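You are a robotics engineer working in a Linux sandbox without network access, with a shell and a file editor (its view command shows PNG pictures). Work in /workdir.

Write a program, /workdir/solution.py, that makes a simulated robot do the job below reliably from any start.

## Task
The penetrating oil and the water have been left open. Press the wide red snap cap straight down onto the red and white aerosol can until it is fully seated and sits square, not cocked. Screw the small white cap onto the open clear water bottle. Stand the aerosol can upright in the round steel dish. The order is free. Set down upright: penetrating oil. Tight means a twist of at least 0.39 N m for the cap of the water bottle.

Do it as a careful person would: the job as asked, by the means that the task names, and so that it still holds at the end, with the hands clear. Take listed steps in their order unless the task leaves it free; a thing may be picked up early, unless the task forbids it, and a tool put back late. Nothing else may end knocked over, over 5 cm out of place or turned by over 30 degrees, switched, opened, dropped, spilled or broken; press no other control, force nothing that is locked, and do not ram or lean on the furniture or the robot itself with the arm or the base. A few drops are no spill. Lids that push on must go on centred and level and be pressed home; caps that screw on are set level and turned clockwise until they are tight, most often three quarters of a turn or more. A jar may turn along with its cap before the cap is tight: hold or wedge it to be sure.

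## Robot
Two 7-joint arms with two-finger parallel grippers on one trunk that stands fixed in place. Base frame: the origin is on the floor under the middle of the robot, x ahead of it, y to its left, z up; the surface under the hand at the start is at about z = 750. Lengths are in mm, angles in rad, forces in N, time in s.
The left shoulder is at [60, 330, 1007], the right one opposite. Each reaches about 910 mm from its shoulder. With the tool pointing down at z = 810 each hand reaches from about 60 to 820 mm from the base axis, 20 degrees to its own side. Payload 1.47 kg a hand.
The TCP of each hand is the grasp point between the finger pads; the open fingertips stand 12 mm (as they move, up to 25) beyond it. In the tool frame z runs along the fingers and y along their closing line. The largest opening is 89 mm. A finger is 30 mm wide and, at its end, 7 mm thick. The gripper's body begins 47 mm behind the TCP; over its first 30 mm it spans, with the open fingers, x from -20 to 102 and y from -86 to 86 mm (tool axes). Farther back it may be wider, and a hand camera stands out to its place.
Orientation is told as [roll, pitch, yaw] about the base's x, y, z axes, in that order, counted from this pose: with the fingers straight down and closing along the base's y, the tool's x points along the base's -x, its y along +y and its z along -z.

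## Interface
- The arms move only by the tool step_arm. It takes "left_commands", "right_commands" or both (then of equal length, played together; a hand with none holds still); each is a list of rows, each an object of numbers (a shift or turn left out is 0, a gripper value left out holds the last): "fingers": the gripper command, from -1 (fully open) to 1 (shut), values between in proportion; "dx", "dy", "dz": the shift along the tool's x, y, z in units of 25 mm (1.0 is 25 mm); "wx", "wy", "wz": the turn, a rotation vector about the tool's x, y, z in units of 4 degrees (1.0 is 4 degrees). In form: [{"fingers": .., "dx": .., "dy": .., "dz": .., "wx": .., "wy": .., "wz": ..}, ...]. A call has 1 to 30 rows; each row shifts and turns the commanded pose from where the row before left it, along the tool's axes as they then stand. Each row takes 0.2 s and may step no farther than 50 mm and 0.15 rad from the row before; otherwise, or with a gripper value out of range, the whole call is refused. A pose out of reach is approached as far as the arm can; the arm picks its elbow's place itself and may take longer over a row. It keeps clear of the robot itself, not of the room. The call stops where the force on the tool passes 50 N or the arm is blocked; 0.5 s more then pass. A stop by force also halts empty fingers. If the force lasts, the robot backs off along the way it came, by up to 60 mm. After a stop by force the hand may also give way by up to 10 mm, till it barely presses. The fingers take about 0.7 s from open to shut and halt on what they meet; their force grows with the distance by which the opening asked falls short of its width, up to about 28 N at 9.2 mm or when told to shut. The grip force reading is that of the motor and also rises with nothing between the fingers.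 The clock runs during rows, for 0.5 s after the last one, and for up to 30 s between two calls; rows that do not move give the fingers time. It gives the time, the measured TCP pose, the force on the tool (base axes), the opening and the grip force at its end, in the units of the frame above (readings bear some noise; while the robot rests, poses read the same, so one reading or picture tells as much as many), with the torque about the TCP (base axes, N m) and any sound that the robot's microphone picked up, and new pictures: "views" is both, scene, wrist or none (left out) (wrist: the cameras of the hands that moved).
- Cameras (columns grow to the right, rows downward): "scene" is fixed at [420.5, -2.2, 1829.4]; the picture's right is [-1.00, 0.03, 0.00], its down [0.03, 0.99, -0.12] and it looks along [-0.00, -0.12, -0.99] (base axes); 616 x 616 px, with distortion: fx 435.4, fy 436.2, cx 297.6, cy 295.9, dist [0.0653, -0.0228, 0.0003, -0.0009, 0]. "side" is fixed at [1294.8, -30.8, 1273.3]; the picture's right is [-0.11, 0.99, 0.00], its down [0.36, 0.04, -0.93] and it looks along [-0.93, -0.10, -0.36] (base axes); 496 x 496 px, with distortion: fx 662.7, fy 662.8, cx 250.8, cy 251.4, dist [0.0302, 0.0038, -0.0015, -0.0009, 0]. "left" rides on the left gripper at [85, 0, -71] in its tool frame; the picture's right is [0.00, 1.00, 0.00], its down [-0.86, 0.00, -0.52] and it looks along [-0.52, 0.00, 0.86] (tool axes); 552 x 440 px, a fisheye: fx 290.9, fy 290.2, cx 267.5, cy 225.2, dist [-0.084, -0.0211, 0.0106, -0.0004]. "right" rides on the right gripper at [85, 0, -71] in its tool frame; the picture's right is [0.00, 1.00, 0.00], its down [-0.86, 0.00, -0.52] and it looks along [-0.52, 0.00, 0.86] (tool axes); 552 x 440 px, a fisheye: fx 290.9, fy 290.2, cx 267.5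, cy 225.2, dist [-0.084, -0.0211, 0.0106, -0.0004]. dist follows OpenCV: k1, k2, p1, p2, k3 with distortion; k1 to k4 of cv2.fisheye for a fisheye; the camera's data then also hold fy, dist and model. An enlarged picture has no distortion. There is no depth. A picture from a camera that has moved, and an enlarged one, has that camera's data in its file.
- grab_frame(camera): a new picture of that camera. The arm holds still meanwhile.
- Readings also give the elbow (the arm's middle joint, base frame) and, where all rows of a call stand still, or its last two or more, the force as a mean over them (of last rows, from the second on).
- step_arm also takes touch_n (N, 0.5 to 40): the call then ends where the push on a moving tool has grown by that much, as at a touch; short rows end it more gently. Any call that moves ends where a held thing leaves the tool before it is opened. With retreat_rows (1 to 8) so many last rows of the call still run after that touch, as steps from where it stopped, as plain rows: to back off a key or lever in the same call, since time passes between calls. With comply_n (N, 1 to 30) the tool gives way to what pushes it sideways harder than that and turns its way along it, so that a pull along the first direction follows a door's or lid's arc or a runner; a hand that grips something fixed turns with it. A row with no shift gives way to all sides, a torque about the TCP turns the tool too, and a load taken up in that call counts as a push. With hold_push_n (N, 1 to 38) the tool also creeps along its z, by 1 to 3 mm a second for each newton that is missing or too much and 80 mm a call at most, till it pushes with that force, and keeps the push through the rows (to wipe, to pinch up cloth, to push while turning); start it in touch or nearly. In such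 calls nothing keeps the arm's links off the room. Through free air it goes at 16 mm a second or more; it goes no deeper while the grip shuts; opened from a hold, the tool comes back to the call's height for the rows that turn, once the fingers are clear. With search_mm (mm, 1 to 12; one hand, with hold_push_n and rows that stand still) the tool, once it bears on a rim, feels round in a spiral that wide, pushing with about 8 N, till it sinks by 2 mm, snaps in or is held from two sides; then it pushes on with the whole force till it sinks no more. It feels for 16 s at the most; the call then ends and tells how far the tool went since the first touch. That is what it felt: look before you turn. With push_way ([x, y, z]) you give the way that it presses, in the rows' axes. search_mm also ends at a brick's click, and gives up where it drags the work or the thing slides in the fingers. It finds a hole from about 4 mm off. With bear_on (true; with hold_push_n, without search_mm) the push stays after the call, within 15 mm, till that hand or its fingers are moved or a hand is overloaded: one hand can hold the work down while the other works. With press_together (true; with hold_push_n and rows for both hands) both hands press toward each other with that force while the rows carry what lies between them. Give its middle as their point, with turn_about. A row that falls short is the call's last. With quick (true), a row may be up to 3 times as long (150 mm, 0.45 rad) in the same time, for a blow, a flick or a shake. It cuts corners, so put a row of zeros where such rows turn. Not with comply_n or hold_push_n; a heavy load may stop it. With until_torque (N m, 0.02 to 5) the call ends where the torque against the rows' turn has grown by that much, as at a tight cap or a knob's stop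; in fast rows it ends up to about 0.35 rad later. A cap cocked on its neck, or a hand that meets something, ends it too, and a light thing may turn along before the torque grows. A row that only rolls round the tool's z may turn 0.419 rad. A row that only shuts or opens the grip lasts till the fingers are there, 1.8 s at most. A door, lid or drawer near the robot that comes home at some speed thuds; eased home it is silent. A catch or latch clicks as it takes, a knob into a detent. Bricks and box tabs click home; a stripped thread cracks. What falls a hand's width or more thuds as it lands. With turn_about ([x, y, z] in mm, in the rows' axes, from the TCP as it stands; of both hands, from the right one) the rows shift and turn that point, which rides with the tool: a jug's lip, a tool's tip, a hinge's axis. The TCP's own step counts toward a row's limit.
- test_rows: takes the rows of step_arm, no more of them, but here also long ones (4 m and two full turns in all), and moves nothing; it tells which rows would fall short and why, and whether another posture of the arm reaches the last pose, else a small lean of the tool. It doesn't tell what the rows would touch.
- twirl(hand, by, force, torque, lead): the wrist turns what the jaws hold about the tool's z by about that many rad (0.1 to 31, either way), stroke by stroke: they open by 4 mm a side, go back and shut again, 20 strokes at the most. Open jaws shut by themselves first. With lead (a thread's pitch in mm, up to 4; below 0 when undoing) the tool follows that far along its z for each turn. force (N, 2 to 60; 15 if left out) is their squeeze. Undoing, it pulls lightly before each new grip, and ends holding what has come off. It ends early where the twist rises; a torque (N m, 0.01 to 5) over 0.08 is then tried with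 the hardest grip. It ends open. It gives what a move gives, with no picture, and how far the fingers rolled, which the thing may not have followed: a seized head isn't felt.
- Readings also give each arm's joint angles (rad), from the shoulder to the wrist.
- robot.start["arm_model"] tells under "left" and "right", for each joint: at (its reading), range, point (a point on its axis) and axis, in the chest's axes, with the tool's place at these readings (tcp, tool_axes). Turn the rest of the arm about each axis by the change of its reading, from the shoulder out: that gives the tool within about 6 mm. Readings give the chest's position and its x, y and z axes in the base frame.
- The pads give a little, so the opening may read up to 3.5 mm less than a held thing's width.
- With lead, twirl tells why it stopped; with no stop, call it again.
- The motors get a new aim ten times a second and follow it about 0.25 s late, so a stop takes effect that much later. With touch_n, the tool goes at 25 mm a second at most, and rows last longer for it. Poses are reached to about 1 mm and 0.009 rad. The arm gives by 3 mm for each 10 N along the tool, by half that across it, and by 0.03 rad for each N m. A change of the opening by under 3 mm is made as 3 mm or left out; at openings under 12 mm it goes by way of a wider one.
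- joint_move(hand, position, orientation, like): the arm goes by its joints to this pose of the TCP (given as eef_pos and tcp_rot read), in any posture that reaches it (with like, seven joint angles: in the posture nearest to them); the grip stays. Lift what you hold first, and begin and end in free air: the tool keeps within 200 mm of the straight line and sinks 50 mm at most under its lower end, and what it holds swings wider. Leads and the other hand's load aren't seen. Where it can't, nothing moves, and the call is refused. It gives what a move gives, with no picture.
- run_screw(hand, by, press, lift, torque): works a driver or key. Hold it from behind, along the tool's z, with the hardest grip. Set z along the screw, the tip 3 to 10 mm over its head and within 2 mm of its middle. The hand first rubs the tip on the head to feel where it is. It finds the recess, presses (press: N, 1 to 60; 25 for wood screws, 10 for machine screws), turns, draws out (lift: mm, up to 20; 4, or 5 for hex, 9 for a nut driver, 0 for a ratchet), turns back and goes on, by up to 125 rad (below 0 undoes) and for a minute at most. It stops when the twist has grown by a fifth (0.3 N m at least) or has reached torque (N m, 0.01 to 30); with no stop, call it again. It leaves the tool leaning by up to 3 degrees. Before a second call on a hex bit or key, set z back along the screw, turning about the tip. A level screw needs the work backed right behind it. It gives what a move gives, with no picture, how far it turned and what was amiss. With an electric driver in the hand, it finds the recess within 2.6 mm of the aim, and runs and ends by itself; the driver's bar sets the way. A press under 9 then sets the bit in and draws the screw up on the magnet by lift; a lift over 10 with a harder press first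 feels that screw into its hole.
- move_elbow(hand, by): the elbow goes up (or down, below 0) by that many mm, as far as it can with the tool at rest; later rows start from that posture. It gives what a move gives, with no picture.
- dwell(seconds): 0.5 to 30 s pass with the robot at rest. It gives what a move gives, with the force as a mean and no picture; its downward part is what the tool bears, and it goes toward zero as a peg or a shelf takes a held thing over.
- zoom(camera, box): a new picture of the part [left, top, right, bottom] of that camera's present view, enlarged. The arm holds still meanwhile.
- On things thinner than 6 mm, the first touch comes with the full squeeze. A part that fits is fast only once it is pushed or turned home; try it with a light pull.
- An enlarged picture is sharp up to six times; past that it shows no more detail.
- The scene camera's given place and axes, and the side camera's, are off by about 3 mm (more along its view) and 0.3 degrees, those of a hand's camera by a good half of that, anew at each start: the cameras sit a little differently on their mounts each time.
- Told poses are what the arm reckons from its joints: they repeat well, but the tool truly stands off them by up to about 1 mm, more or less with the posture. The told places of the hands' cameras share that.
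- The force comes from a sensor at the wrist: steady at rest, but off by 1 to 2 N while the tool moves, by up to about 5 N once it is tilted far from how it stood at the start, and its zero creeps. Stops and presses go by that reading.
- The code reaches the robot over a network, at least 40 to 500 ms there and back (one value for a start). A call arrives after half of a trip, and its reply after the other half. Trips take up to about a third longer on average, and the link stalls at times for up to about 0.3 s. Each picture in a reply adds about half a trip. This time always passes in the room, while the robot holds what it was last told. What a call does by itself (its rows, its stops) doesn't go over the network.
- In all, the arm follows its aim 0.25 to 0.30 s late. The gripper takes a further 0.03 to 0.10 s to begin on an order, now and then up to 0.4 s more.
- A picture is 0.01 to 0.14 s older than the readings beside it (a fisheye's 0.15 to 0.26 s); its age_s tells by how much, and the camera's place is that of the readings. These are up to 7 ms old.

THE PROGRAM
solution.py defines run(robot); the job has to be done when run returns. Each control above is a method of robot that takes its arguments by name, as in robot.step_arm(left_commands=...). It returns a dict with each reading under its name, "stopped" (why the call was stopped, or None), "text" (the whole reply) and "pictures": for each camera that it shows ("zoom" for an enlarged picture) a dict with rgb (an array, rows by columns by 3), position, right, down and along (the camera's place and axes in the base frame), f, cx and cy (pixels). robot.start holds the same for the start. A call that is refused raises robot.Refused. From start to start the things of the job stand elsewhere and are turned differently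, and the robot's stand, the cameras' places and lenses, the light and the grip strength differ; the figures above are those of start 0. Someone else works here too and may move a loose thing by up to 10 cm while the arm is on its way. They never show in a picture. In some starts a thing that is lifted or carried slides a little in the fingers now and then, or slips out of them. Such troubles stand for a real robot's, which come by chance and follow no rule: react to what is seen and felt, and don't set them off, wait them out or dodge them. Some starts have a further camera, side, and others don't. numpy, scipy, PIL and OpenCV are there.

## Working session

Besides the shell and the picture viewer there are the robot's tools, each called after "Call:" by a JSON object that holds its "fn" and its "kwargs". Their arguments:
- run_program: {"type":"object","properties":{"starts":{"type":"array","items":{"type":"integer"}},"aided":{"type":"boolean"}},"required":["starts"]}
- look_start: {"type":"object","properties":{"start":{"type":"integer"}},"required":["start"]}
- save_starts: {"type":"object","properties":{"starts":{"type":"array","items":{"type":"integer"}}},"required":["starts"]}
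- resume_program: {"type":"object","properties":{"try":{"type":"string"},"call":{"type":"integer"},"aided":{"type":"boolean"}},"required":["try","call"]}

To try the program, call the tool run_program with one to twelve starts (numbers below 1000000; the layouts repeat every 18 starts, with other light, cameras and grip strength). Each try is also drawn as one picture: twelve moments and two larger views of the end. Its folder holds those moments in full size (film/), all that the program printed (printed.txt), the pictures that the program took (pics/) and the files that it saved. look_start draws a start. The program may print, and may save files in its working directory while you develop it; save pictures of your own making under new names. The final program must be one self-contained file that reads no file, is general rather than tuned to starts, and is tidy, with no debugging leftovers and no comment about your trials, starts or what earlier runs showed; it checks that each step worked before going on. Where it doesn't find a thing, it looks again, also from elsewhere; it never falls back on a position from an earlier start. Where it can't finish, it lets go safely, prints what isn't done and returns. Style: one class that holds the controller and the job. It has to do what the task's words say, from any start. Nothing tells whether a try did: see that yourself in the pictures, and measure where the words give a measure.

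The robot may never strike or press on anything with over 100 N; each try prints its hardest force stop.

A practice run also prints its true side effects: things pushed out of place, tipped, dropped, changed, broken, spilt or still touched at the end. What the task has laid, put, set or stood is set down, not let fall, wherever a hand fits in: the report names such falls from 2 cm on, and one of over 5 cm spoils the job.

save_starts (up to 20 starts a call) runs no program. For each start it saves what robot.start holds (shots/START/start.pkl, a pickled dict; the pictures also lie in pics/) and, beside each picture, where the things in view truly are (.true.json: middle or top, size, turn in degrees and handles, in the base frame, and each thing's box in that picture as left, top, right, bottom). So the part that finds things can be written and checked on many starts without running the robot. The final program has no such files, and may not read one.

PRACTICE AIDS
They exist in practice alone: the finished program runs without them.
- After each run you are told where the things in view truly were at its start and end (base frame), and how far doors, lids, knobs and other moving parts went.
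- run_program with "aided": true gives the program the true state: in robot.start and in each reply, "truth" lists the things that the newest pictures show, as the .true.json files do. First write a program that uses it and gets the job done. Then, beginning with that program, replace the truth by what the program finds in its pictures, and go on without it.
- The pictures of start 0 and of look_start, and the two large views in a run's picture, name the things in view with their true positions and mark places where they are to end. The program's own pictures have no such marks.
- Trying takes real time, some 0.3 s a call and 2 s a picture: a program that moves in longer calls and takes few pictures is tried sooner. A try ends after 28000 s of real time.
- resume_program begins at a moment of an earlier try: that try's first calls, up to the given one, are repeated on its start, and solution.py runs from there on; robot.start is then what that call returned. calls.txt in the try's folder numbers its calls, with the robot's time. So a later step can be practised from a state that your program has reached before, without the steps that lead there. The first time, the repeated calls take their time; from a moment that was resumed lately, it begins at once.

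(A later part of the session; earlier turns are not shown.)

```bash
cd /workdir && sed -n 1,450p dev/job.py
```

```text
"""Cap the water bottle, snap the lid onto the oil can and stand the can in the dish.

The job is a loop: survey the table, do one step, check it, clear the hands.  A step that goes wrong
raises RuntimeError; the hands then let go safely and the next survey shows what is left to do.

Lengths are in mm, angles in rad, forces in N.  A tool pose is (x, y, z, heading, tilt): the fingers lean
by the tilt from straight down toward the heading and always close along a level line.
"""
from types import SimpleNamespace

import cv2
import numpy as np
from scipy import ndimage
from scipy.spatial.transform import Rotation

HANDS = ('left', 'right')
TABLE = 750.0
UP = np.array([0.0, 0.0, 1.0])
RISE = np.array([0.0, 0.0, 1.0, 0.0, 0.0])
SPIN = np.array([0.0, 0.0, 0.0, 1.0, 0.0])
TOOL_DOWN = np.diag([-1.0, 1.0, -1.0])
OPEN = 89.0
CELL = 4.0
TABLE_GRID = np.stack(np.mgrid[120:1100:CELL, -640:640:CELL, TABLE:TABLE + 1], -1)[:, :, 0]

# Each thing as steps of (radius, height of the step's top) from its foot up.
PROFILES = {
    'can': ((32.5, 136), (17, 161)),
    'lid': ((33, 45.5),),
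    'capped can': ((33, 176),),
    'bottle': ((31, 145), (22, 165), (16, 188)),
    'cap': ((16, 16),),
    'capped bottle': ((31, 145), (22, 165), (16, 192)),
    'dish': ((75, 42),),
}
# The parts, and what each ends up in.
PARTS = {'cap': 'capped bottle', 'bottle': 'capped bottle', 'lid': 'capped can', 'can': 'capped can', 'dish': 'dish'}
# Height over the support's foot at which a thing's foot rests on it.
SEATS = {'can': 131.0, 'bottle': 179.0, 'dish': 14.0}
# How far off the middle of its seat, and how high over it, a thing may come to rest.
PLAY = {'can': (6, 7), 'bottle': (8, 4.5), 'dish': (18, 14)}
# Grasps of an upright thing: tilt in degrees, TCP height over the foot, TCP setback from the axis, cost.
GRASPS = {
    'cap': ((0, 29.5, 0, 0), (22, 32, 0, 1), (40, 32.5, 0, 2), (-22, 32, 0, 1.5), (-33, 32.5, 0, 2.5)),
    'lid': ((35, 31, 0, 0), (20, 31, 0, 1), (50, 32, 0, 0.7), (0, 31, 0, 2), (-25, 31, 0, 4)),
    'can': ((0, 122, 0, 2), (65, 90, 7, 0), (78, 86, 4, 0.5)),
    'capped can': ((0, 136, 0, 0), (65, 92, 7, 0), (78, 88, 4, 0.5)),
    'bottle': ((-68, 112, -5, 0), (-58, 122, -9, 1), (-78, 118, -3, 0.5)),
    'capped bottle': ((-68, 112, -5, 0), (-58, 122, -9, 1), (-78, 118, -3, 0.5)),
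}
# Quarter turns about the closing line that stand up a fallen thing: first and last tilt in degrees.
TUMBLES = {'cap': ((-33, 57), (57, -33)), 'lid': ((-33, 57), (57, -33)),
           'can': ((-25, 65), (25, -65)), 'capped can': ((-25, 65), (25, -65))}
# Colour cues: weights on the change of log red, green and blue across an outline; a single one takes any change.
RED, WHITE, PALE, LIGHT = (2.2, -3.2, 1.0), (-0.5, 0, 2.2), (-2.5, 0, 2.5), (0.7, 0.8, 0.9)
DARK, EDGE, FAINT = (-0.7, -0.3, 0), 1.4, 6.0
# What a thing shows, as cones: heights of the ends, radii there, cue, how far in the cue holds, weight.
LOOKS = {
    'can': ((0, 121, 32.5, 32.5, EDGE, 3, 3), (156, 160, 8, 8, LIGHT, 5, 2), (149, 149, 16, 16, EDGE, 1.5, 1)),
    'lid': ((0, 46, 32.5, 31, RED, 4, 1),),
    'capped can': ((133, 177, 32, 31, RED, 5, 2), (0, 125, 32.5, 32.5, EDGE, 3, 1)),
    'bottle': ((172, 173, 16, 16, WHITE, 1.5, 2), (173, 173, 12.5, 12.5, WHITE, -1.5, 2), (0, 136, 31, 31, PALE, 6, 1)),
    'cap': ((0, 16, 16, 16, WHITE, 11, 1),),
    'capped bottle': ((173, 192, 16, 16, WHITE, 11, 3), (0, 136, 31, 31, PALE, 6, 1)),
    'dish': ((42, 42, 75, 75, PALE, 25, 1), (42, 42, 75, 75, LIGHT, 1.5, 1)),
}
HELD_LOOKS = {
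    'cap': ((0, 15.5, 15.7, 15.7, FAINT, 1, 1), (15.5, 15.5, 15.3, 15.3, FAINT, 1, 1)),
    'bottle': ((172, 173, 16, 16, LIGHT, 1.5, 1), (173, 173, 12.5, 12.5, LIGHT, -1.5, 1)),
    'lid': ((0, 46, 32.5, 31, RED, 20, 1),),
    'capped can': ((132, 176, 32, 30, RED, 10, 1), (0, 121, 32.5, 32.5, EDGE, 3, 1)),
}
# The least match at which a thing counts as seen.
SEEN = {'can': 0.56, 'lid': 0.66, 'capped can': 0.51, 'bottle': 0.5, 'cap': 0.75, 'capped bottle': 0.6, 'dish': 0.38}
# The corners of an open finger's outline as the hand camera sees it, in tool axes.
FINGER = np.array([(-15.7, 45.2, -22), (-15.7, 45.3, 11.7), (12.3, 45, 11), (14.3, 47.2, 11.2), (14.3, 52.3, 10.8),
                   (14.3, 53.8, -25)])
# From the middle of the can's dome, round which a loose lid can roll, to the lid's centre.
DOME_TO_LID = 37.0
THREAD_PITCH = 3.5
TIGHT, TIGHT_ENOUGH = 0.55, 0.45
LID_PRESS = 40.0
ROUNDS, FAILURES = 40, 8


class Job:
    """The controller and the job."""

    def __init__(self, robot):
        self.robot = robot
        self.now = robot.start
        self.pictures = {}
        self.mounts = {hand: SimpleNamespace(centre=np.zeros(3), score=0.35) for hand in HANDS}
        self.scene_error = np.zeros(3)
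        self.random = np.random.default_rng(0)
        self.arms = {hand: self.arm_model(hand) for hand in HANDS}
        self.aim = {hand: self.tool(hand) for hand in HANDS}
        self.things, self.earlier = {}, {}
        self.clearing = None
        self.load = None
        self.turned = 0.0
        self.snapped = False
        self.tight = False
        for hand in HANDS:
            self.calibrate(hand, robot.start['pictures'][hand])

    # ------------------------------------------------------------------ geometry

    @staticmethod
    def bearing(heading):
        """Level unit vectors."""
        return np.stack([np.cos(heading), np.sin(heading), np.zeros_like(heading)], -1)

    def frame(self, pose):
        """The tool's axes, as columns, at these poses."""
        ahead, tilt = self.bearing(pose[..., 3]), pose[..., 4:5]
        x = np.cos(tilt) * ahead + np.sin(tilt) * UP
        z = np.sin(tilt) * ahead - np.cos(tilt) * UP
        return np.stack([x, np.cross(z, x), z], -1)

    @staticmethod
    def between(path, step, turn):
        """The paths (..., poses, 5) with poses filled in, at most a step and a turn apart."""
        filled = [path[..., :1, :]]
        for i in range(path.shape[-2] - 1):
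            first, change = path[..., i:i + 1, :], np.diff(path[..., i:i + 2, :], axis=-2)
            need = max(np.linalg.norm(change[..., :3], axis=-1).max() / step,
                       np.linalg.norm(change[..., 3:], axis=-1).max() / turn)
            count = int(np.ceil(need - 1e-6))
            filled.append(first + change * np.linspace(0, 1, count + 1)[1:, None])
        return np.concatenate(filled, -2)

    @staticmethod
    def size(name):
        """A thing's radius and height."""
        return PROFILES[name][0][0], PROFILES[name][-1][1]

    def rest_height(self, name, axis):
        """How high a thing's centre is over what it stands or lies on."""
        radius, height = self.size(name)
        return height / 2 if abs(axis[2]) > 0.7 else radius

    def foot(self, name):
        """The place under a thing's centre on which it rests."""
        return self.things[name].centre - UP * self.rest_height(name, self.things[name].axis)

    def upright(self, name):
        return self.things[name].axis[2] > 0.9

    def lying(self, name):
        return abs(self.things[name].axis[2]) < 0.7

    def base(self, name):
        """What a thing rests on, unless that is the table."""
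        height = self.foot(name)[2] - TABLE if name in self.things else 0
        return next((other for other in ('can', 'dish') if abs(height - SEATS[other]) < 5), None)

    def need(self, *names):
        for name in names:
            if name not in self.things:
                raise RuntimeError(f'the {name} is nowhere to be seen')

    # ------------------------------------------------------------------ kinematics

    def arm_model(self, hand):
        model = self.now['arm_model'][hand]
        chest, axes = np.array(self.now['chest position']), np.array(self.now['chest axes'])
        points = np.array(model['point']) @ axes + chest
        lines = np.array(model['axis']) @ axes
        low, high = np.array(model['range']).T
        return SimpleNamespace(
            at=np.array(model['at']), low=low, high=high, points=points, shoulder=points[1],
            lines=lines / np.linalg.norm(lines, axis=1, keepdims=True),
            tcp=np.array(model['tcp']) @ axes + chest, frame=(np.array(model['tool_axes']) @ axes).T)

    def forward(self, hand, postures):
        """Tool places and axes, joint places and axes, and Jacobians for many postures."""
        arm = self.arms[hand]
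        turn, shift = np.tile(np.eye(3), (len(postures), 1, 1)), np.zeros((len(postures), 3))
        points, lines = [], []
        for point, line, angle in zip(arm.points, arm.lines, (postures - arm.at).T):
            points.append(turn @ point + shift)
            lines.append(turn @ line)
            turn = turn @ Rotation.from_rotvec(np.outer(angle, line)).as_matrix()
            shift = points[-1] - turn @ point
        tcp, points, lines = turn @ arm.tcp + shift, np.stack(points, 1), np.stack(lines, 1)
        jacobian = np.concatenate([np.cross(lines, tcp[:, None] - points) / 300, lines], 2).swapaxes(1, 2)
        return SimpleNamespace(tcp=tcp, frame=turn @ arm.frame, points=points, lines=lines, jacobian=jacobian)

    def inverse(self, hand, poses, postures, rounds):
        """Walk the postures to the poses by least joint motion, as the arm does; tell which arrived."""
        arm, frames = self.arms[hand], self.frame(poses)
        for _ in range(rounds):
            state = self.forward(hand, postures)
            trace = np.einsum('nij,nij->n', state.frame, frames)
            twist = np.cross(state.frame, frames, axis=1).sum(2) / np.sqrt(np.maximum(1 + trace, 1e-4))[:, None]
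            error = np.hstack([(poses[:, :3] - state.tcp) / 300, twist])
            miss = np.linalg.norm(error, axis=1, keepdims=True)
            error *= 0.5 / np.maximum(miss, 0.5)
            across = state.jacobian.swapaxes(1, 2)
            step = across @ np.linalg.solve(state.jacobian @ across + 1e-3 * np.eye(6), error[..., None])
            postures = np.clip(postures + step[..., 0], arm.low, arm.high)
        return postures, miss[:, 0] < 0.006

    # ------------------------------------------------------------------ clearances

    @staticmethod
    def fingertip(width):
        """How far beyond the TCP the fingers end at an opening."""
        return 25.5 - 13.5 * (width / OPEN) ** 2.8

    def hand_balls(self, width):
        """The hand as balls (x, y, z, radius) in tool axes: 8 for the fingers, then the body, the wrist last."""
        side, tip = width / 2, self.fingertip(width)
        finger = np.array([(7, side + 4, tip - 8, 10), (-7, side + 4, tip - 8, 10),
                           (0, side + 7, tip - 28, 16), (0, side + 15, tip - 50, 14)])
        pair = np.array([(0, 42 + 0.4 * width, -35 - 0.35 * width, 12), (0, 30, -68, 24),
                         (0, 22, -95, 31), (0, 10, -130, 38)])
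        middle = [(0, 0, -68, 24), (-42, 0, -91, 22), (-42, 0, -109, 22), (92, 0, -83, 24), (60, 0, -108, 14),
                  (0, 0, -170, 42), (0, 0, -210, 40), (0, 0, -245, 40)]
        mirror = (1, -1, 1, 1)
        return np.vstack([finger, finger * mirror, pair, pair * mirror, middle])

    @staticmethod
    def placed(balls, places, frames):
        """Balls given in tool axes, in the base frame for each tool place."""
        centres = balls[..., :3] @ frames.swapaxes(-1, -2) + places[..., None, :]
        return np.concatenate([centres, np.broadcast_to(balls[..., 3:], centres.shape[:-1] + (1,))], -1)

    @staticmethod
    def arm_balls(state):
        """The upper arm (4 balls), the forearm (6) and the wrist (2) for each posture."""
        shoulder, elbow, wrist = state.points[:, 1], state.points[:, 3], state.points[:, 5]
        back = state.lines[:, 4] * np.sign(np.sum((elbow - wrist) * state.lines[:, 4], 1, keepdims=True))
        balls = [(shoulder + (elbow - shoulder) * part, 62) for part in (0, 0.33, 0.66, 1)]
        balls += [(wrist + back * length, 55) for length in (342, 275, 205, 155, 100, 50)]
        balls += [(wrist + state.lines[:, 5] * side, 45) for side in (-25, 25)]
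        return np.stack([np.c_[centre, np.full(len(centre), radius)] for centre, radius in balls], 1)

    def body_balls(self, hand, posture):
        state = self.forward(hand, np.atleast_2d(posture))
        return np.hstack([self.arm_balls(state), self.placed(self.hand_balls(OPEN), state.tcp, state.frame)])

    def posts(self, skip):
        """The things as upright cylinders (x, y, radius, top)."""
        posts = [(0, 0, 40, 2000)]
        for name, thing in self.things.items():
            if name in skip:
                continue
            radius, height = self.size(name)
            if self.lying(name):
                posts += [(*(thing.centre + thing.axis * along)[:2], 1.2 * radius, TABLE + 2 * radius)
                          for along in np.linspace(-0.35, 0.35, 4) * height]
            else:
                posts += [(*thing.centre[:2], step, self.foot(name)[2] + top) for step, top in PROFILES[name]]
        return posts

    @staticmethod
    def ramp(value, easy, least):
        """No cost from easy up, rising to 6 at the least value allowed."""
        return np.where(value < least, np.inf, 6 * (np.maximum(easy - value, 0) / (easy - least)) ** 2)

    def room_cost(self, balls, skip=(), easy=40):
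        """The cost of each set of balls for its nearness to the things and for passing low over clutter."""
        x, y, z, radius = np.moveaxis(balls.reshape(len(balls), -1, 4), -1, 0).astype(np.float32)
        gap = np.full(len(balls), np.inf)
        for post_x, post_y, post_radius, top in self.posts(skip):
            out, over = np.hypot(x - post_x, y - post_y) - post_radius, z - top
            distance = np.where((out > 0) & (over > 0), np.hypot(out, over), np.maximum(out, over))
            gap = np.minimum(gap, (distance - radius).min(1))
        within = np.clip((radius + 15 - self.free_room(x, y)) / 40, 0, 1)
        low = np.clip((TABLE + 220 - z + radius) / 150, 0, 1)
        return self.ramp(gap, easy, 8) + 5 * (within * low).max(1) + 15 * (within * low).mean(1)

    @staticmethod
    def ball_gap(balls, others):
        """The least gap between each set of balls (postures, balls, 4) and the other balls."""
        gap = np.full(len(balls), np.inf)
        for other in np.moveaxis(others, -2, 0):
            other = other[..., None, :]
            distance = np.linalg.norm(balls[..., :3] - other[..., :3], axis=-1) - balls[..., 3] - other[..., 3]
            gap = np.minimum(gap, distance.min(1))
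        return gap

    def posture_cost(self, hand, postures, others, steered=True):
        """The cost of postures for strain and for nearness to the room, the own body and the other arm."""
        arm, state = self.arms[hand], self.forward(hand, postures)
        links, tool = self.arm_balls(state), self.placed(self.hand_balls(OPEN), state.tcp, state.frame)
        moving = np.hstack([links[:, 4:], tool[:, 8:]])
        column = np.array([(*(arm.shoulder - UP * depth), 70) for depth in (0, 80, 160, 240)])
        own = np.minimum(self.ball_gap(moving[:, 3:], column), self.ball_gap(tool[:, :-3], links[:, :8]))
        slack = np.minimum(postures - arm.low, arm.high - postures).min(1)
        agility = np.linalg.eigvalsh(state.jacobian @ state.jacobian.swapaxes(1, 2))[:, 0].clip(0) ** 0.5
        strain = (self.ramp(slack, 0.55, 0.15) + self.ramp(agility, 0.24, 0.09)
                  + self.ramp(state.points[:, 3, 2] - arm.shoulder[2], 200, 40)) if steered else 0
        return (strain + self.ramp(own, 70, 20)
                + self.ramp(self.ball_gap(np.hstack([links, tool]), others), 60, 12)
                + self.ramp((moving[..., 2] - moving[..., 3]).min(1) - TABLE, 30, 8)
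                + self.room_cost(links[:, 2:], easy=80))

    def sweep_cost(self, paths, balls, skip):
        """The room cost of balls, given in tool axes, along each path."""
        poses = self.between(paths, 45, 0.4)
        return self.room_cost(self.placed(balls, poses[..., :3], self.frame(poses)), skip)

    # ------------------------------------------------------------------ planning

    def other_arm(self, hand):
        other = HANDS[hand == 'left']
        return self.body_balls(other, self.joints(other))[0]

    def choose(self, hand, paths, costs, others=None):
        """Of many tool paths, the cheapest that the arm can follow, with the postures along it; or None."""
        arm = self.arms[hand]
        others = self.other_arm(hand) if others is None else others
        wrist = paths[..., :3] - 247 * self.frame(paths)[..., 2]
        stretch = np.linalg.norm(wrist - arm.shoulder, axis=-1)
        rough = costs + self.ramp(-stretch.max(1), -600, -720) + self.ramp(stretch.min(1), 300, 150)
        index = np.argsort(rough)[:min(120, np.isfinite(rough).sum())].repeat(6)
        if not len(index):
            return None
        poses = self.between(paths[index], 90, 0.45)
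        postures = self.random.uniform((-1.5, -0.5, -1, 1.2, -2.3, -0.8, -2.5), (1.5, 0.5, 1, 1.9, 2.3, 1.7, 2.5),
                                       (len(index), 7))
        worst, trail = np.zeros(len(index)), np.zeros(poses.shape[:2] + (7,))
        for i in range(poses.shape[1]):
            alive = np.flatnonzero(np.isfinite(worst))
            if not len(alive):
                return None
            postures[alive], arrived = self.inverse(hand, poses[alive, i], postures[alive], 5 if i else 30)
            cost = np.where(arrived, self.posture_cost(hand, postures[alive], others), np.inf)
            worst[alive], trail[:, i] = np.maximum(worst[alive], cost), postures
        total = costs[index] + worst + 0.25 * np.linalg.norm(trail[:, 0] - self.joints(hand), axis=1)
        best = total.argmin()
        if not np.isfinite(total[best]):
            return None
        return SimpleNamespace(hand=hand, path=paths[index[best]], postures=trail[best], cost=total[best])

    @staticmethod
    def cheapest(plans):
        return min((plan for plan in plans if plan), key=lambda plan: plan.cost, default=None)

    def headings(self, name, count):
        """Random headings at which the fingers close across a thing's axis."""
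        if self.lying(name):
            return np.arctan2(*self.things[name].axis[1::-1]) + self.random.choice((0, np.pi), count)
        return self.random.uniform(-np.pi, np.pi, count)

    def grasps(self, name, count, steep=False):
        """Random grasp poses for a thing, and their costs."""
        styles = GRASPS[name][:1] if steep else GRASPS[name]
        if self.lying(name):
            styles = [(tilt, max(self.size(name)[0] + 8, 33), 0, 0) for tilt in (0, 25)]
        tilt, height, setback, cost = self.random.choice(styles, count).T
        heading = self.headings(name, count)
        places = self.foot(name) + np.outer(height, UP) - setback[:, None] * self.bearing(heading)
        return np.c_[places, heading, np.radians(tilt)], cost

    def opening(self, name):
        return min(OPEN, 2 * self.size(name)[0] + 24)

    def load_balls(self, name, grasps):
        """The thing's surface as small balls in the tool axes of each grasp."""
        foot, top = np.split(self.rings(name, self.things[name], 0)[::2], 2)
        points = np.vstack([foot, (foot + top) / 2, top])
        local = (points - grasps[:, None, :3]) @ self.frame(grasps)
        return np.concatenate([local, np.zeros(local.shape[:2] + (1,))], -1)[:, None]

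    def plan_carry(self, name, grasps, goals, lifts, costs, support=None, aside=0.0, hands=HANDS, others=None):
        """The best way to carry a thing from one of the grasps to its goal pose, at its lift over the grasp.

        The path's poses: entry, hover, grasp, lifted, raised, beside the goal, over it, goal, exit.
        """
        hover = grasps.copy()
        hover[:, 2] = self.things[name].centre[2] + self.rest_height(name, self.things[name].axis) + 55
        over = goals.copy()
        over[:, 2] = grasps[:, 2] + lifts
        beside = over - aside * np.c_[self.bearing(over[:, 3]), np.zeros((len(over), 2))]
        lifted = grasps + np.minimum(lifts, 30)[:, None] * RISE
        lean = self.random.choice((0, 0.5), len(grasps)) * (lifts > 100)
        raised = grasps + lifts[:, None] * RISE
        raised += lean[:, None] * (beside - raised)
        entry, leave = raised.copy(), goals.copy()
        entry[:, 2] = np.maximum(hover[:, 2], TABLE + 200)
        entry[:, 4] = grasps[:, 4]
        leave[:, 2] = np.maximum(goals[:, 2] + hover[:, 2] - grasps[:, 2], TABLE + 200)
        paths = np.stack([entry, hover, grasps, lifted, raised, beside, over, goals, leave], 1)
        hand, base = self.hand_balls(self.opening(name)), self.base(name)
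        costs = (costs + np.linalg.norm(np.diff(paths[:, 2:8, :3], axis=1), axis=2).sum(1) / 150
                 + 0.5 * np.abs(goals[:, 3] - grasps[:, 3])
                 + np.max([self.sweep_cost(paths[:, :5], hand, [name, base]),
                           self.sweep_cost(paths[:, 4:7], hand, [name]),
                           self.sweep_cost(paths[:, 6:], hand, [name, support])], 0)
                 + self.sweep_cost(paths[:, 4 if base else 3:7], self.load_balls(name, grasps), [name]) / 3)
        plan = self.cheapest(self.choose(hand, paths, costs, others) for hand in hands)
        if plan:
            plan.name, plan.thing = name, self.things[name]
        return plan

    def moved_grasps(self, name, grasps, feet, turn=None):
        """The poses that the grasps have when the thing rests on these feet, turned as given or at random."""
        turn = self.random.uniform(-1.3, 1.3, len(grasps)) if turn is None else np.full(len(grasps), turn)
        offsets = Rotation.from_rotvec(np.outer(turn, UP)).apply(grasps[:, :3] - self.foot(name))
        return np.c_[feet + offsets, grasps[:, 3] + turn, grasps[:, 4]]

    def plan_onto(self, name, support, aside, steep, **options):
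        """The best way to set a thing on its support."""
        grasps, costs = self.grasps(name, 700, steep)
        goals = self.moved_grasps(name, grasps, self.foot(support) + SEATS[support] * UP)
        lift = self.foot(support)[2] + self.size(support)[1] + 20 - self.foot(name)[2]
        lifts = np.full(len(grasps), max(lift, 20))
        return self.plan_carry(name, grasps, goals, lifts, costs, support, aside, **options)

    def free_spots(self, name, count, wish):
        """Random bare spots on the table for a thing, and their costs; wish gives a further cost of places."""
        centres = np.array([thing.centre for thing in self.things.values()])
        low, high = centres.min(0) + (50, -120, 0), centres.max(0) + (60, 120, 0)
        spots = self.random.uniform(low, high, (4000, 3)) * (1, 1, 0) + TABLE * UP
        radius = self.size(name)[0]
        costs = wish(spots) + self.ramp(self.free_room(spots[:, 0], spots[:, 1]) - radius, 50, 12)
        for other in self.things:
            if other != name:
                gap = self.far(spots, other) - radius - self.size(other)[0]
                costs += self.ramp(gap, 130 if self.size(other)[1] > 100 else 45, 20)
        best = self.random.choice(np.argsort(costs)[:150], count)
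        return spots[best], costs[best]

    def far(self, spots, name):
        """How far places are from a thing."""
        return np.hypot(*(spots - self.things[name].centre)[..., :2].T)

    def reach_cost(self, spots, hands=HANDS):
        """The cost of places for being hard to reach from straight above."""
        reach = np.min([np.hypot(*(spots - self.arms[hand].shoulder)[:, :2].T) for hand in hands], 0)
        return self.ramp(-reach, -520, -640)

    def plan_shift(self, name, wish, turn=None):
        """The best way to set a thing on a bare spot."""
        grasps, costs = self.grasps(name, 1500)
        spots, spot_costs = self.free_spots(name, len(grasps), wish)
        lifts = self.random.choice((18, 18, 65, 205), len(grasps))
        goals = self.moved_grasps(name, grasps, spots, turn)
        return self.plan_carry(name, grasps, goals, lifts, costs + spot_costs + lifts / 25)

    def plan_tumble(self, name):
        """The best way to turn a fallen thing a quarter turn toward upright, the fingertips clear of the table."""
        thing, count, (radius, height) = self.things[name], 1500, self.size(name)
        first, last = np.radians(self.random.choice(TUMBLES[name], count).T)
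        heading = self.random.uniform(-np.pi, np.pi, count)
        if self.lying(name):
```

```bash
cd /workdir && sed -n 450,860p dev/job.py
```

```text
        if self.lying(name):
            heading = np.arctan2(*thing.axis[1::-1]) + np.pi * (last < first)
        before = self.rest_height(name, thing.axis)
        after = radius + height / 2 - before
        spots, costs = self.free_spots(name, count, lambda spots: self.reach_cost(spots) + self.far(spots, name) / 40)
        grasps = np.c_[np.tile(thing.centre, (count, 1)), heading, first]
        goals = np.c_[spots + after * UP, heading + self.random.uniform(-3, 3, count), last]
        offset = 0
        for poses, room in ((grasps, before - 2), (goals, after - 1.5)):
            up = self.frame(poses)[:, 2]
            sag = 15 * np.abs(up[:, :1]) - self.fingertip(2 * radius) * up[:, 2:]
            offset = offset + up * np.maximum(sag - room, 8)
        for poses in (grasps, goals):
            poses[:, :3] += np.einsum('nij,nj->ni', self.frame(poses), offset)
        lifts = np.hypot(radius, height / 2) + 12 - before + self.random.choice((0, 45), count)
        return self.plan_carry(name, grasps, goals, lifts, costs + lifts / 25)

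    def plan_stand_up(self, name):
        """A quarter turn of a fallen thing, or else a shift, after which it stands or can be turned further."""
        for turn in (None, None, 0, 1.5, -1.5, 0.75, -0.75, 2.3, -2.3, 3):
            plan = self.plan_tumble(name) if turn is None else self.plan_shift(name, self.reach_cost, turn)
            if plan:
                self.things[name] = self.carried(plan, plan.path[7, :3], self.frame(plan.path[7]))
                promising = self.upright(name) or self.plan_tumble(name)
                self.things[name] = plan.thing
                if promising:
                    return plan
        return None

    def plan_hold(self, name, turner, holder):
        """Plans for one hand to watch and turn over the bottle's neck and for the other to hold the bottle."""
        foot = self.foot(name)
        outward = np.arctan2(*(foot - self.arms[turner].shoulder)[1::-1])
        turns = [(265, 1.57), (265, -1.57), (207, -1.57), (207, 1.57)]
        path = np.array([(*(foot + height * UP), outward + turn, 0) for height, turn in turns])
        watch = self.choose(turner, np.tile(path, (8, 1, 1)), np.zeros(8))
        if not watch:
            return None
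        grasps, costs = self.grasps(name, 400)
        ready = grasps + 85 * np.c_[self.bearing(grasps[:, 3]), np.zeros((len(grasps), 2))]
        paths = np.stack([ready + 150 * RISE, ready, grasps], 1)
        costs = costs + self.sweep_cost(paths, self.hand_balls(OPEN), [name])
        if 'cap' in self.things:
            column = np.array([(*(self.things['cap'].centre + height * UP), 55) for height in range(40, 260, 50)])
            tool = self.placed(self.hand_balls(OPEN), grasps[:, :3], self.frame(grasps))
            costs += self.ramp(self.ball_gap(tool, column), 70, 10)
        turning = self.body_balls(turner, watch.postures[::3])
        hold = self.choose(holder, paths, costs, turning[:, list(range(12)) + [-3, -2, -1]].reshape(-1, 4))
        if not hold:
            return None
        plan = SimpleNamespace(watch=watch, hold=hold, carry=None, cost=watch.cost + hold.cost)
        if 'cap' in self.things:
            holding = self.body_balls(holder, hold.postures[-1])[0]
            plan.carry = self.plan_onto('cap', 'bottle', 15, True, hands=[turner], others=holding)
            plan.cost += plan.carry.cost if plan.carry else np.inf
        return plan

    # ------------------------------------------------------------------ moving

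    def joints(self, hand):
        return np.array(self.now[hand + '_joint angles'])

    def tool(self, hand):
        """The measured place and axes of the tool."""
        turn = Rotation.from_euler('xyz', self.now[hand + '_tcp_rot']).as_matrix()
        return np.array(self.now[hand + '_eef_pos']), turn @ TOOL_DOWN

    def pose(self, hand, near=0.0):
        """The commanded pose, with its heading within half a turn of the given one."""
        place, frame = self.aim[hand]
        heading = np.arctan2(frame[0, 1], -frame[1, 1])
        heading = near + (heading - near + np.pi) % (2 * np.pi) - np.pi
        return np.r_[place, heading, np.arctan2(frame[2, 0], -frame[2, 2])]

    def force(self, hand):
        """The force on the tool."""
        return np.array(self.now[hand + '_ft_force'])

    def note(self, reply):
        """Keep a reply's readings; tell why the call was stopped, if it was."""
        self.now = reply
        self.snapped |= 'snap' in str(reply.get('heard'))
        return reply['stopped']

    def step(self, hand, rows, **options):
        stopped = self.note(self.robot.step_arm(**{hand + '_commands': rows}, **options))
        if stopped:
            self.aim[hand] = self.tool(hand)
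        if stopped and ('left the tool' in stopped or not options):
            raise RuntimeError(f'the {hand} hand was {stopped}')
        return bool(stopped)

    def move(self, hand, *poses, step=40.0, turn=0.12, rest=0, **options):
        """Go through the poses in straight lines; with options, tell whether they stopped the hand."""
        path = self.between(np.vstack([self.pose(hand, poses[0][3]), *poses]), step, turn)[1:]
        aims = [self.aim[hand]] + list(zip(path[:, :3], self.frame(path)))
        rows = []
        for (place, frame), (next_place, next_frame) in zip(aims, aims[1:]):
            twist = Rotation.from_matrix(frame.T @ next_frame).as_rotvec(degrees=True)
            values = np.r_[(next_place - place) @ frame / 25, twist / 4]
            rows.append(dict(zip(('dx', 'dy', 'dz', 'wx', 'wy', 'wz'), values.tolist())))
        rows += [{}] * rest
        for first in range(0, len(rows), 30):
            if self.step(hand, rows[first:first + 30], **options):
                return True
        self.aim[hand] = aims[-1]
        place, frame = self.tool(hand)
        if np.linalg.norm(place - aims[-1][0]) > 10 + 2 * abs(self.force(hand)[2]) or abs(frame - aims[-1][1]).max() > 0.15:
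            self.aim[hand] = self.tool(hand)
            raise RuntimeError(f'the {hand} hand fell short of its aim')
        return False

    def creep(self, hand, *poses):
        """Go through the poses slowly, where nothing should be touched."""
        if self.move(hand, *poses, step=15, touch_n=6):
            raise RuntimeError(f'the {hand} hand touched something on its way')

    def lower(self, hand, pose, margin):
        """Come down from a margin over the pose till the hand bears on something; tell how high over the pose."""
        self.move(hand, pose + margin * RISE)
        if not self.move(hand, pose - 12 * RISE, step=3, touch_n=3.5):
            raise RuntimeError(f'the {hand} hand found nothing to bear on')
        return self.tool(hand)[0][2] - pose[2]

    def fingers(self, hand, width):
        self.step(hand, [{'fingers': float(np.clip(1 - 2 * width / OPEN, -1, 1))}])

    def check_grip(self, hand, name):
        width = self.now[hand + '_width'] - 2 * self.size(name)[0]
        if not (-8.5 if name.endswith('can') else -13) < width < 3:
            raise RuntimeError(f'the {hand} hand does not hold the {name}')

    def grip(self, hand, name):
        """Grip with the full force; the fingers stay wide of the can's nozzle even if the can slips."""
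        self.fingers(hand, 54 if name.endswith('can') else 0)
        self.check_grip(hand, name)

    def travel(self, hand, posture, pose=None):
        """Go by the joints to a posture, round whatever is in the way."""
        arm, start = self.arms[hand], self.joints(hand)
        if np.abs(posture - start).max() > 0.02:
            vias = (start + posture) / 2 + self.random.normal(size=(160, 7)) * np.linspace(0, 0.7, 160)[:, None]
            vias = np.vstack([np.clip(vias, arm.low + 0.2, arm.high - 0.2), self.parked(hand)])
            parts = np.linspace(0, 1, 17)[1:, None]
            ways = np.hstack([start + parts * (vias - start)[:, None], vias[:, None] + parts * (posture - vias)[:, None]])
            flat = ways.reshape(-1, 7)
            state = self.forward(hand, flat)
            tool = self.placed(self.hand_balls(OPEN), state.tcp, state.frame)
            strain = self.posture_cost(hand, flat, self.other_arm(hand), False).reshape(len(vias), -1)
            strain[:, :2] = np.minimum(strain[:, :2], 30)
            room = self.room_cost(tool, easy=90) + self.ramp((tool[..., 2] - tool[..., 3]).min(1) - TABLE, 230, 60)
            totals = (4 * (strain + room.reshape(strain.shape)).mean(1)
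                      + np.linalg.norm(vias - start, axis=1) + np.linalg.norm(posture - vias, axis=1))
            if np.isinf(totals.min()):
                raise RuntimeError(f'the {hand} arm has no clear way')
            via = vias[totals.argmin()]
            for first, last in ((start, via), (via, posture)):
                count = int(np.abs(last - first).max() / 0.9) + 1
                for knot in np.linspace(first, last, count + 1)[1:]:
                    self.jump(hand, knot)
        if pose is not None:
            self.move(hand, pose, rest=1)

    def jump(self, hand, posture):
        state = self.forward(hand, posture[None])
        place, frame = state.tcp[0], state.frame[0]
        angles = Rotation.from_matrix(frame @ TOOL_DOWN).as_euler('xyz')
        stopped = self.note(self.robot.joint_move(hand=hand, position=place.tolist(), orientation=angles.tolist(),
                                                  like=posture.tolist()))
        self.aim[hand] = self.tool(hand)
        if stopped:
            raise RuntimeError(f'the {hand} arm was {stopped}')

    def parked(self, hand):
        """A posture high at the arm's own side, out of the scene camera's sight of the table."""
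        shoulder = self.arms[hand].shoulder
        side = np.sign(shoulder[1])
        pose = np.r_[shoulder + (250, 190 * side, 130), 0.65 * side, 0]
        return self.inverse(hand, pose[None], np.array([[0, 0, 0, 1.5, 0, 1.5, 0.0]]), 30)[0][0]

    def withdraw(self, hand):
        """Open a hand, lift it straight up till it is over everything near it, and park it."""
        if self.now[hand + '_width'] < OPEN - 3:
            self.fingers(hand, OPEN)
        pose, balls = self.pose(hand), self.placed(self.hand_balls(OPEN), *self.tool(hand))
        tops = [top for x, y, _, top in self.posts(())[1:] if np.hypot(x - pose[0], y - pose[1]) < 220]
        height = max([TABLE + 150] + tops) + 30 - (balls[:, 2] - balls[:, 3]).min()
        if height > 5:
            self.attempt(self.move, hand, pose + min(height, 40) * RISE, step=10)
            self.attempt(self.move, hand, pose + height * RISE, step=30)
        self.travel(hand, self.parked(hand))

    def clear_hands(self):
        """Put back any load and withdraw the hands, first the one whose wrist is higher."""
        if self.load:
            self.attempt(self.put_back)
        first, second = sorted(HANDS, key=lambda hand: -self.forward(hand, self.joints(hand)[None]).points[0, 5, 2])
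        cleared = self.attempt(self.withdraw, first)
        self.withdraw(second)
        if not cleared:
            self.withdraw(first)

    # ------------------------------------------------------------------ carrying

    def follow(self, hand, name):
        """Look at a thing from the hand; the change that poses planned for it need.

        A small miss is the scene camera's own error, so it goes for all things.
        """
        known, found = self.things[name], self.inspect(hand, name)
        miss = found.centre - known.centre
        if np.linalg.norm(miss) < 35:
            self.scene_error -= miss
            for thing in self.things.values():
                thing.centre = thing.centre + miss
        if np.linalg.norm(miss) > 25:
            raise RuntimeError(f'the {name} has been moved')
        self.things[name] = found
        return np.r_[miss, np.cross(known.axis, found.axis)[2], 0]

    def fetch(self, plan):
        """Take the plan's thing and bring it beside its goal."""
        hand, name = plan.hand, plan.name
        self.fingers(hand, self.opening(name))
        self.travel(hand, plan.postures[0], plan.path[0])
        self.creep(hand, plan.path[1])
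        plan.path = plan.path + self.follow(hand, name)
        self.move(hand, plan.path[1], rest=1)
        self.creep(hand, plan.path[2])
        self.grip(hand, name)
        plan.thing, self.load = self.things.pop(name), plan
        self.move(hand, *plan.path[3:6])
        self.check_grip(hand, name)

    def put_back(self):
        """Set a thing that is still in the hand down where it was taken."""
        plan, self.load = self.load, None
        self.check_grip(plan.hand, plan.name)
        reached = 3 + np.linalg.norm(plan.path[3:7, :3] - self.tool(plan.hand)[0], axis=1).argmin()
        pose = self.pose(plan.hand, plan.path[reached, 3])
        pose[2] = max(pose[2], plan.path[reached, 2])
        self.move(plan.hand, pose, *plan.path[reached:2:-1], step=25)
        self.lower(plan.hand, plan.path[2], plan.path[3, 2] - plan.path[2, 2])
        self.things[plan.name] = plan.thing

    def stand(self, name, foot):
        self.things[name] = SimpleNamespace(centre=foot + self.size(name)[1] / 2 * UP, axis=UP)

    def set_down(self, name, foot):
        """Note that the load now stands on a foot, as the named thing."""
        self.load = None
        self.stand(name, foot)

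    def carried(self, plan, place, frame):
        """Where the plan's thing is for a place and axes of the tool, if it has not slid in the fingers."""
        turn = frame @ self.frame(plan.path[2]).T
        return SimpleNamespace(centre=place + turn @ (plan.thing.centre - plan.path[2, :3]), axis=turn @ plan.thing.axis)

    def held_pose(self, plan, foot):
        """The tool pose that stands the held thing on a foot, from where the hand camera sees it held."""
        place, frame = self.tool(plan.hand)
        held = self.inspect_held(plan.hand, plan.name, self.carried(plan, place, frame))
        offset = (held.centre - held.axis * self.size(plan.name)[1] / 2 - place) @ frame
        return np.r_[foot - self.frame(plan.path[7]) @ offset, plan.path[7, 3:]]

    def set_onto(self, plan, support):
        """Carry a thing onto its support, looking at both before and at the thing after; it stays in the hand."""
        hand, (off, high) = plan.hand, PLAY[support]
        self.fetch(plan)
        if support == 'bottle':
            self.things[support] = self.inspect_neck(hand)
        else:
            self.follow(hand, support)
        seat, rim = self.foot(support) + SEATS[support] * UP, self.size(support)[1] - SEATS[support]
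        for _ in range(3):
            goal = self.held_pose(plan, seat)
            over = goal + (rim + 15) * RISE
            self.move(hand, self.pose(hand, goal[3]) * (1 - RISE) + over * RISE, over)
            self.check_grip(hand, plan.name)
            if self.lower(hand, goal, rim + 6) > high and support == 'bottle':
                self.step(hand, [{}] * 3, hold_push_n=8, search_mm=6)
                self.aim[hand] = self.tool(hand)
            self.check_grip(hand, plan.name)
            self.look(hand)
            miss = self.tool(hand)[0] - self.held_pose(plan, seat)[:3]
            if np.hypot(*miss[:2]) < off and miss[2] < high:
                return
            self.move(hand, self.pose(hand, goal[3]) * (1 - RISE) + over * RISE, step=10)
            self.check_grip(hand, plan.name)
            self.look(hand)
        raise RuntimeError(f'the {plan.name} does not go onto the {support}')

    def carry(self, plan):
        """Carry a thing to a bare spot, if there is a plan for it; tell how high over the spot it came to rest."""
        if not plan:
            raise RuntimeError('no way is open for the next step')
        self.fetch(plan)
        height = self.lower(plan.hand, plan.path[7], plan.path[6, 2] - plan.path[7, 2])
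        self.check_grip(plan.hand, plan.name)
        self.load, self.things[plan.name] = None, self.carried(plan, *self.tool(plan.hand))
        return height

    def bring_near(self, name, other, distance):
        """Set an upright thing on a bare spot in easy reach, about a distance from another thing."""
        return self.carry(self.plan_shift(name, lambda spots: self.reach_cost(spots)
                                          + np.abs(self.far(spots, other) - distance) / 20))

    # ------------------------------------------------------------------ the can

    def press(self, hand):
        """Push straight down, ever harder, till the lid has snapped home or the fingers slide on it; then ease off."""
        touch, idle = self.tool(hand)[0], self.force(hand)
        for _ in range(18):
            home, drift, push = self.snapped, self.tool(hand)[0] - touch, self.force(hand) - idle
            deeper = self.pose(hand) + np.r_[0.25 * push[:2] - 0.5 * drift[:2], -2.5, 0, 0]
            if push[2] > LID_PRESS or drift[2] < -11 or self.move(hand, deeper, rest=2, touch_n=15) or home:
                break
        self.move(hand, np.r_[self.tool(hand)[0] + UP, self.pose(hand)[3:]], rest=2)

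    def press_with_fingertips(self, hand):
        """Let go of the lid on the can and, if it stays square, press its middle with the shut fingers."""
        self.fingers(hand, OPEN)
        pose = self.pose(hand) + 72 * RISE
        self.move(hand, pose, rest=1)
        found = self.inspect(hand, 'capped can')
        if self.far(found.centre, 'capped can') > 9:
            raise RuntimeError('the lid sits cocked on the can')
        self.fingers(hand, 0)
        fingertip = np.array([-14 if pose[4] > 0.05 else 14 if pose[4] < -0.05 else 0, 0, self.fingertip(0)])
        pose[:3] = found.centre + self.size('capped can')[1] / 2 * UP - self.frame(pose) @ fingertip
        if abs(self.lower(hand, pose, 12)) < 8:
            self.press(hand)
        self.move(hand, pose + 25 * RISE, step=8)

    def close_can(self):
        """One step toward a can with its lid pressed home."""
        self.need('can', 'lid')
        if self.base('lid') == 'can':
            # A lid that is home after all takes the can along, and so comes to rest high over the table.
            self.snapped = self.bring_near('lid', 'can', 170) > SEATS['can'] / 2
            return
        for name in ('can', 'lid'):
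            if not self.upright(name):
                self.carry(self.plan_stand_up(name))
                return
        plan = self.plan_onto('lid', 'can', 85, False)
        if not plan:
            self.bring_near(*self.random.permutation(('can', 'lid')).tolist(), 170)
            return
        self.snapped = False
        self.set_onto(plan, 'can')
        self.set_down('capped can', self.foot('can'))
        del self.things['can']
        self.press(plan.hand)
        if not self.snapped:
            self.press_with_fingertips(plan.hand)
        if not self.snapped:
            raise RuntimeError('the lid has not snapped home')

    def can_in_dish(self):
        return ('capped can' in self.things and 'dish' in self.things and self.upright('capped can')
                and self.far(self.things['capped can'].centre, 'dish') < 28)

    def stand_can(self):
        """One step toward the capped can upright in the dish."""
        self.need('dish')
        if not self.upright('capped can'):
            self.carry(self.plan_stand_up('capped can'))
            return
        near = self.far(self.things['capped can'].centre, 'dish') < 260
        plan = near and self.plan_onto('capped can', 'dish', 115, True)
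        if not plan:
            self.bring_near('capped can', 'dish', 100)
            return
        self.set_onto(plan, 'dish')
        self.set_down('capped can', self.foot('dish') + SEATS['dish'] * UP)

    # ------------------------------------------------------------------ the bottle

    def hold_bottle(self, name, plan):
        """Take hold of the bottle from the side while the other hand watches it from above."""
        turner, holder = plan.watch.hand, plan.hold.hand
        entry, ready, grasp = plan.hold.path
        self.travel(holder, plan.hold.postures[0], entry)
        self.creep(holder, ready)
        self.travel(turner, plan.watch.postures[0], plan.watch.path[0])
        change = self.follow(turner, name)
        self.move(holder, ready + change)
        self.creep(holder, grasp + change)
        self.grip(holder, name)
        if plan.carry:
            plan.carry.path = plan.carry.path + change
        else:
            self.follow(turner, name)

    def twist(self, hand):
        """The torque with which the hand turns clockwise."""
        return self.now[hand + '_moment'][2]

    def stroke(self, hand, middle, angle):
        """Grip the cap anew and turn it clockwise by up to an angle; the greatest torque that it stood."""
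        height = max(207.5 - THREAD_PITCH * self.turned / (2 * np.pi), 204.5)
        start = np.r_[self.foot('capped bottle') + height * UP, middle + angle / 2, 0]
        self.fingers(hand, 48)
        self.move(hand, start, rest=3)
        idle, torque = self.twist(hand), 0.0
        self.grip(hand, 'cap')
        stopped = self.move(hand, start - angle * (SPIN + THREAD_PITCH / (2 * np.pi) * RISE), turn=0.08,
                            until_torque=0.35 if angle > 0 else 1.0)
        self.turned += start[3] - self.pose(hand, middle)[3]
        for _ in range(14 if stopped and angle > 0 else 0):
```

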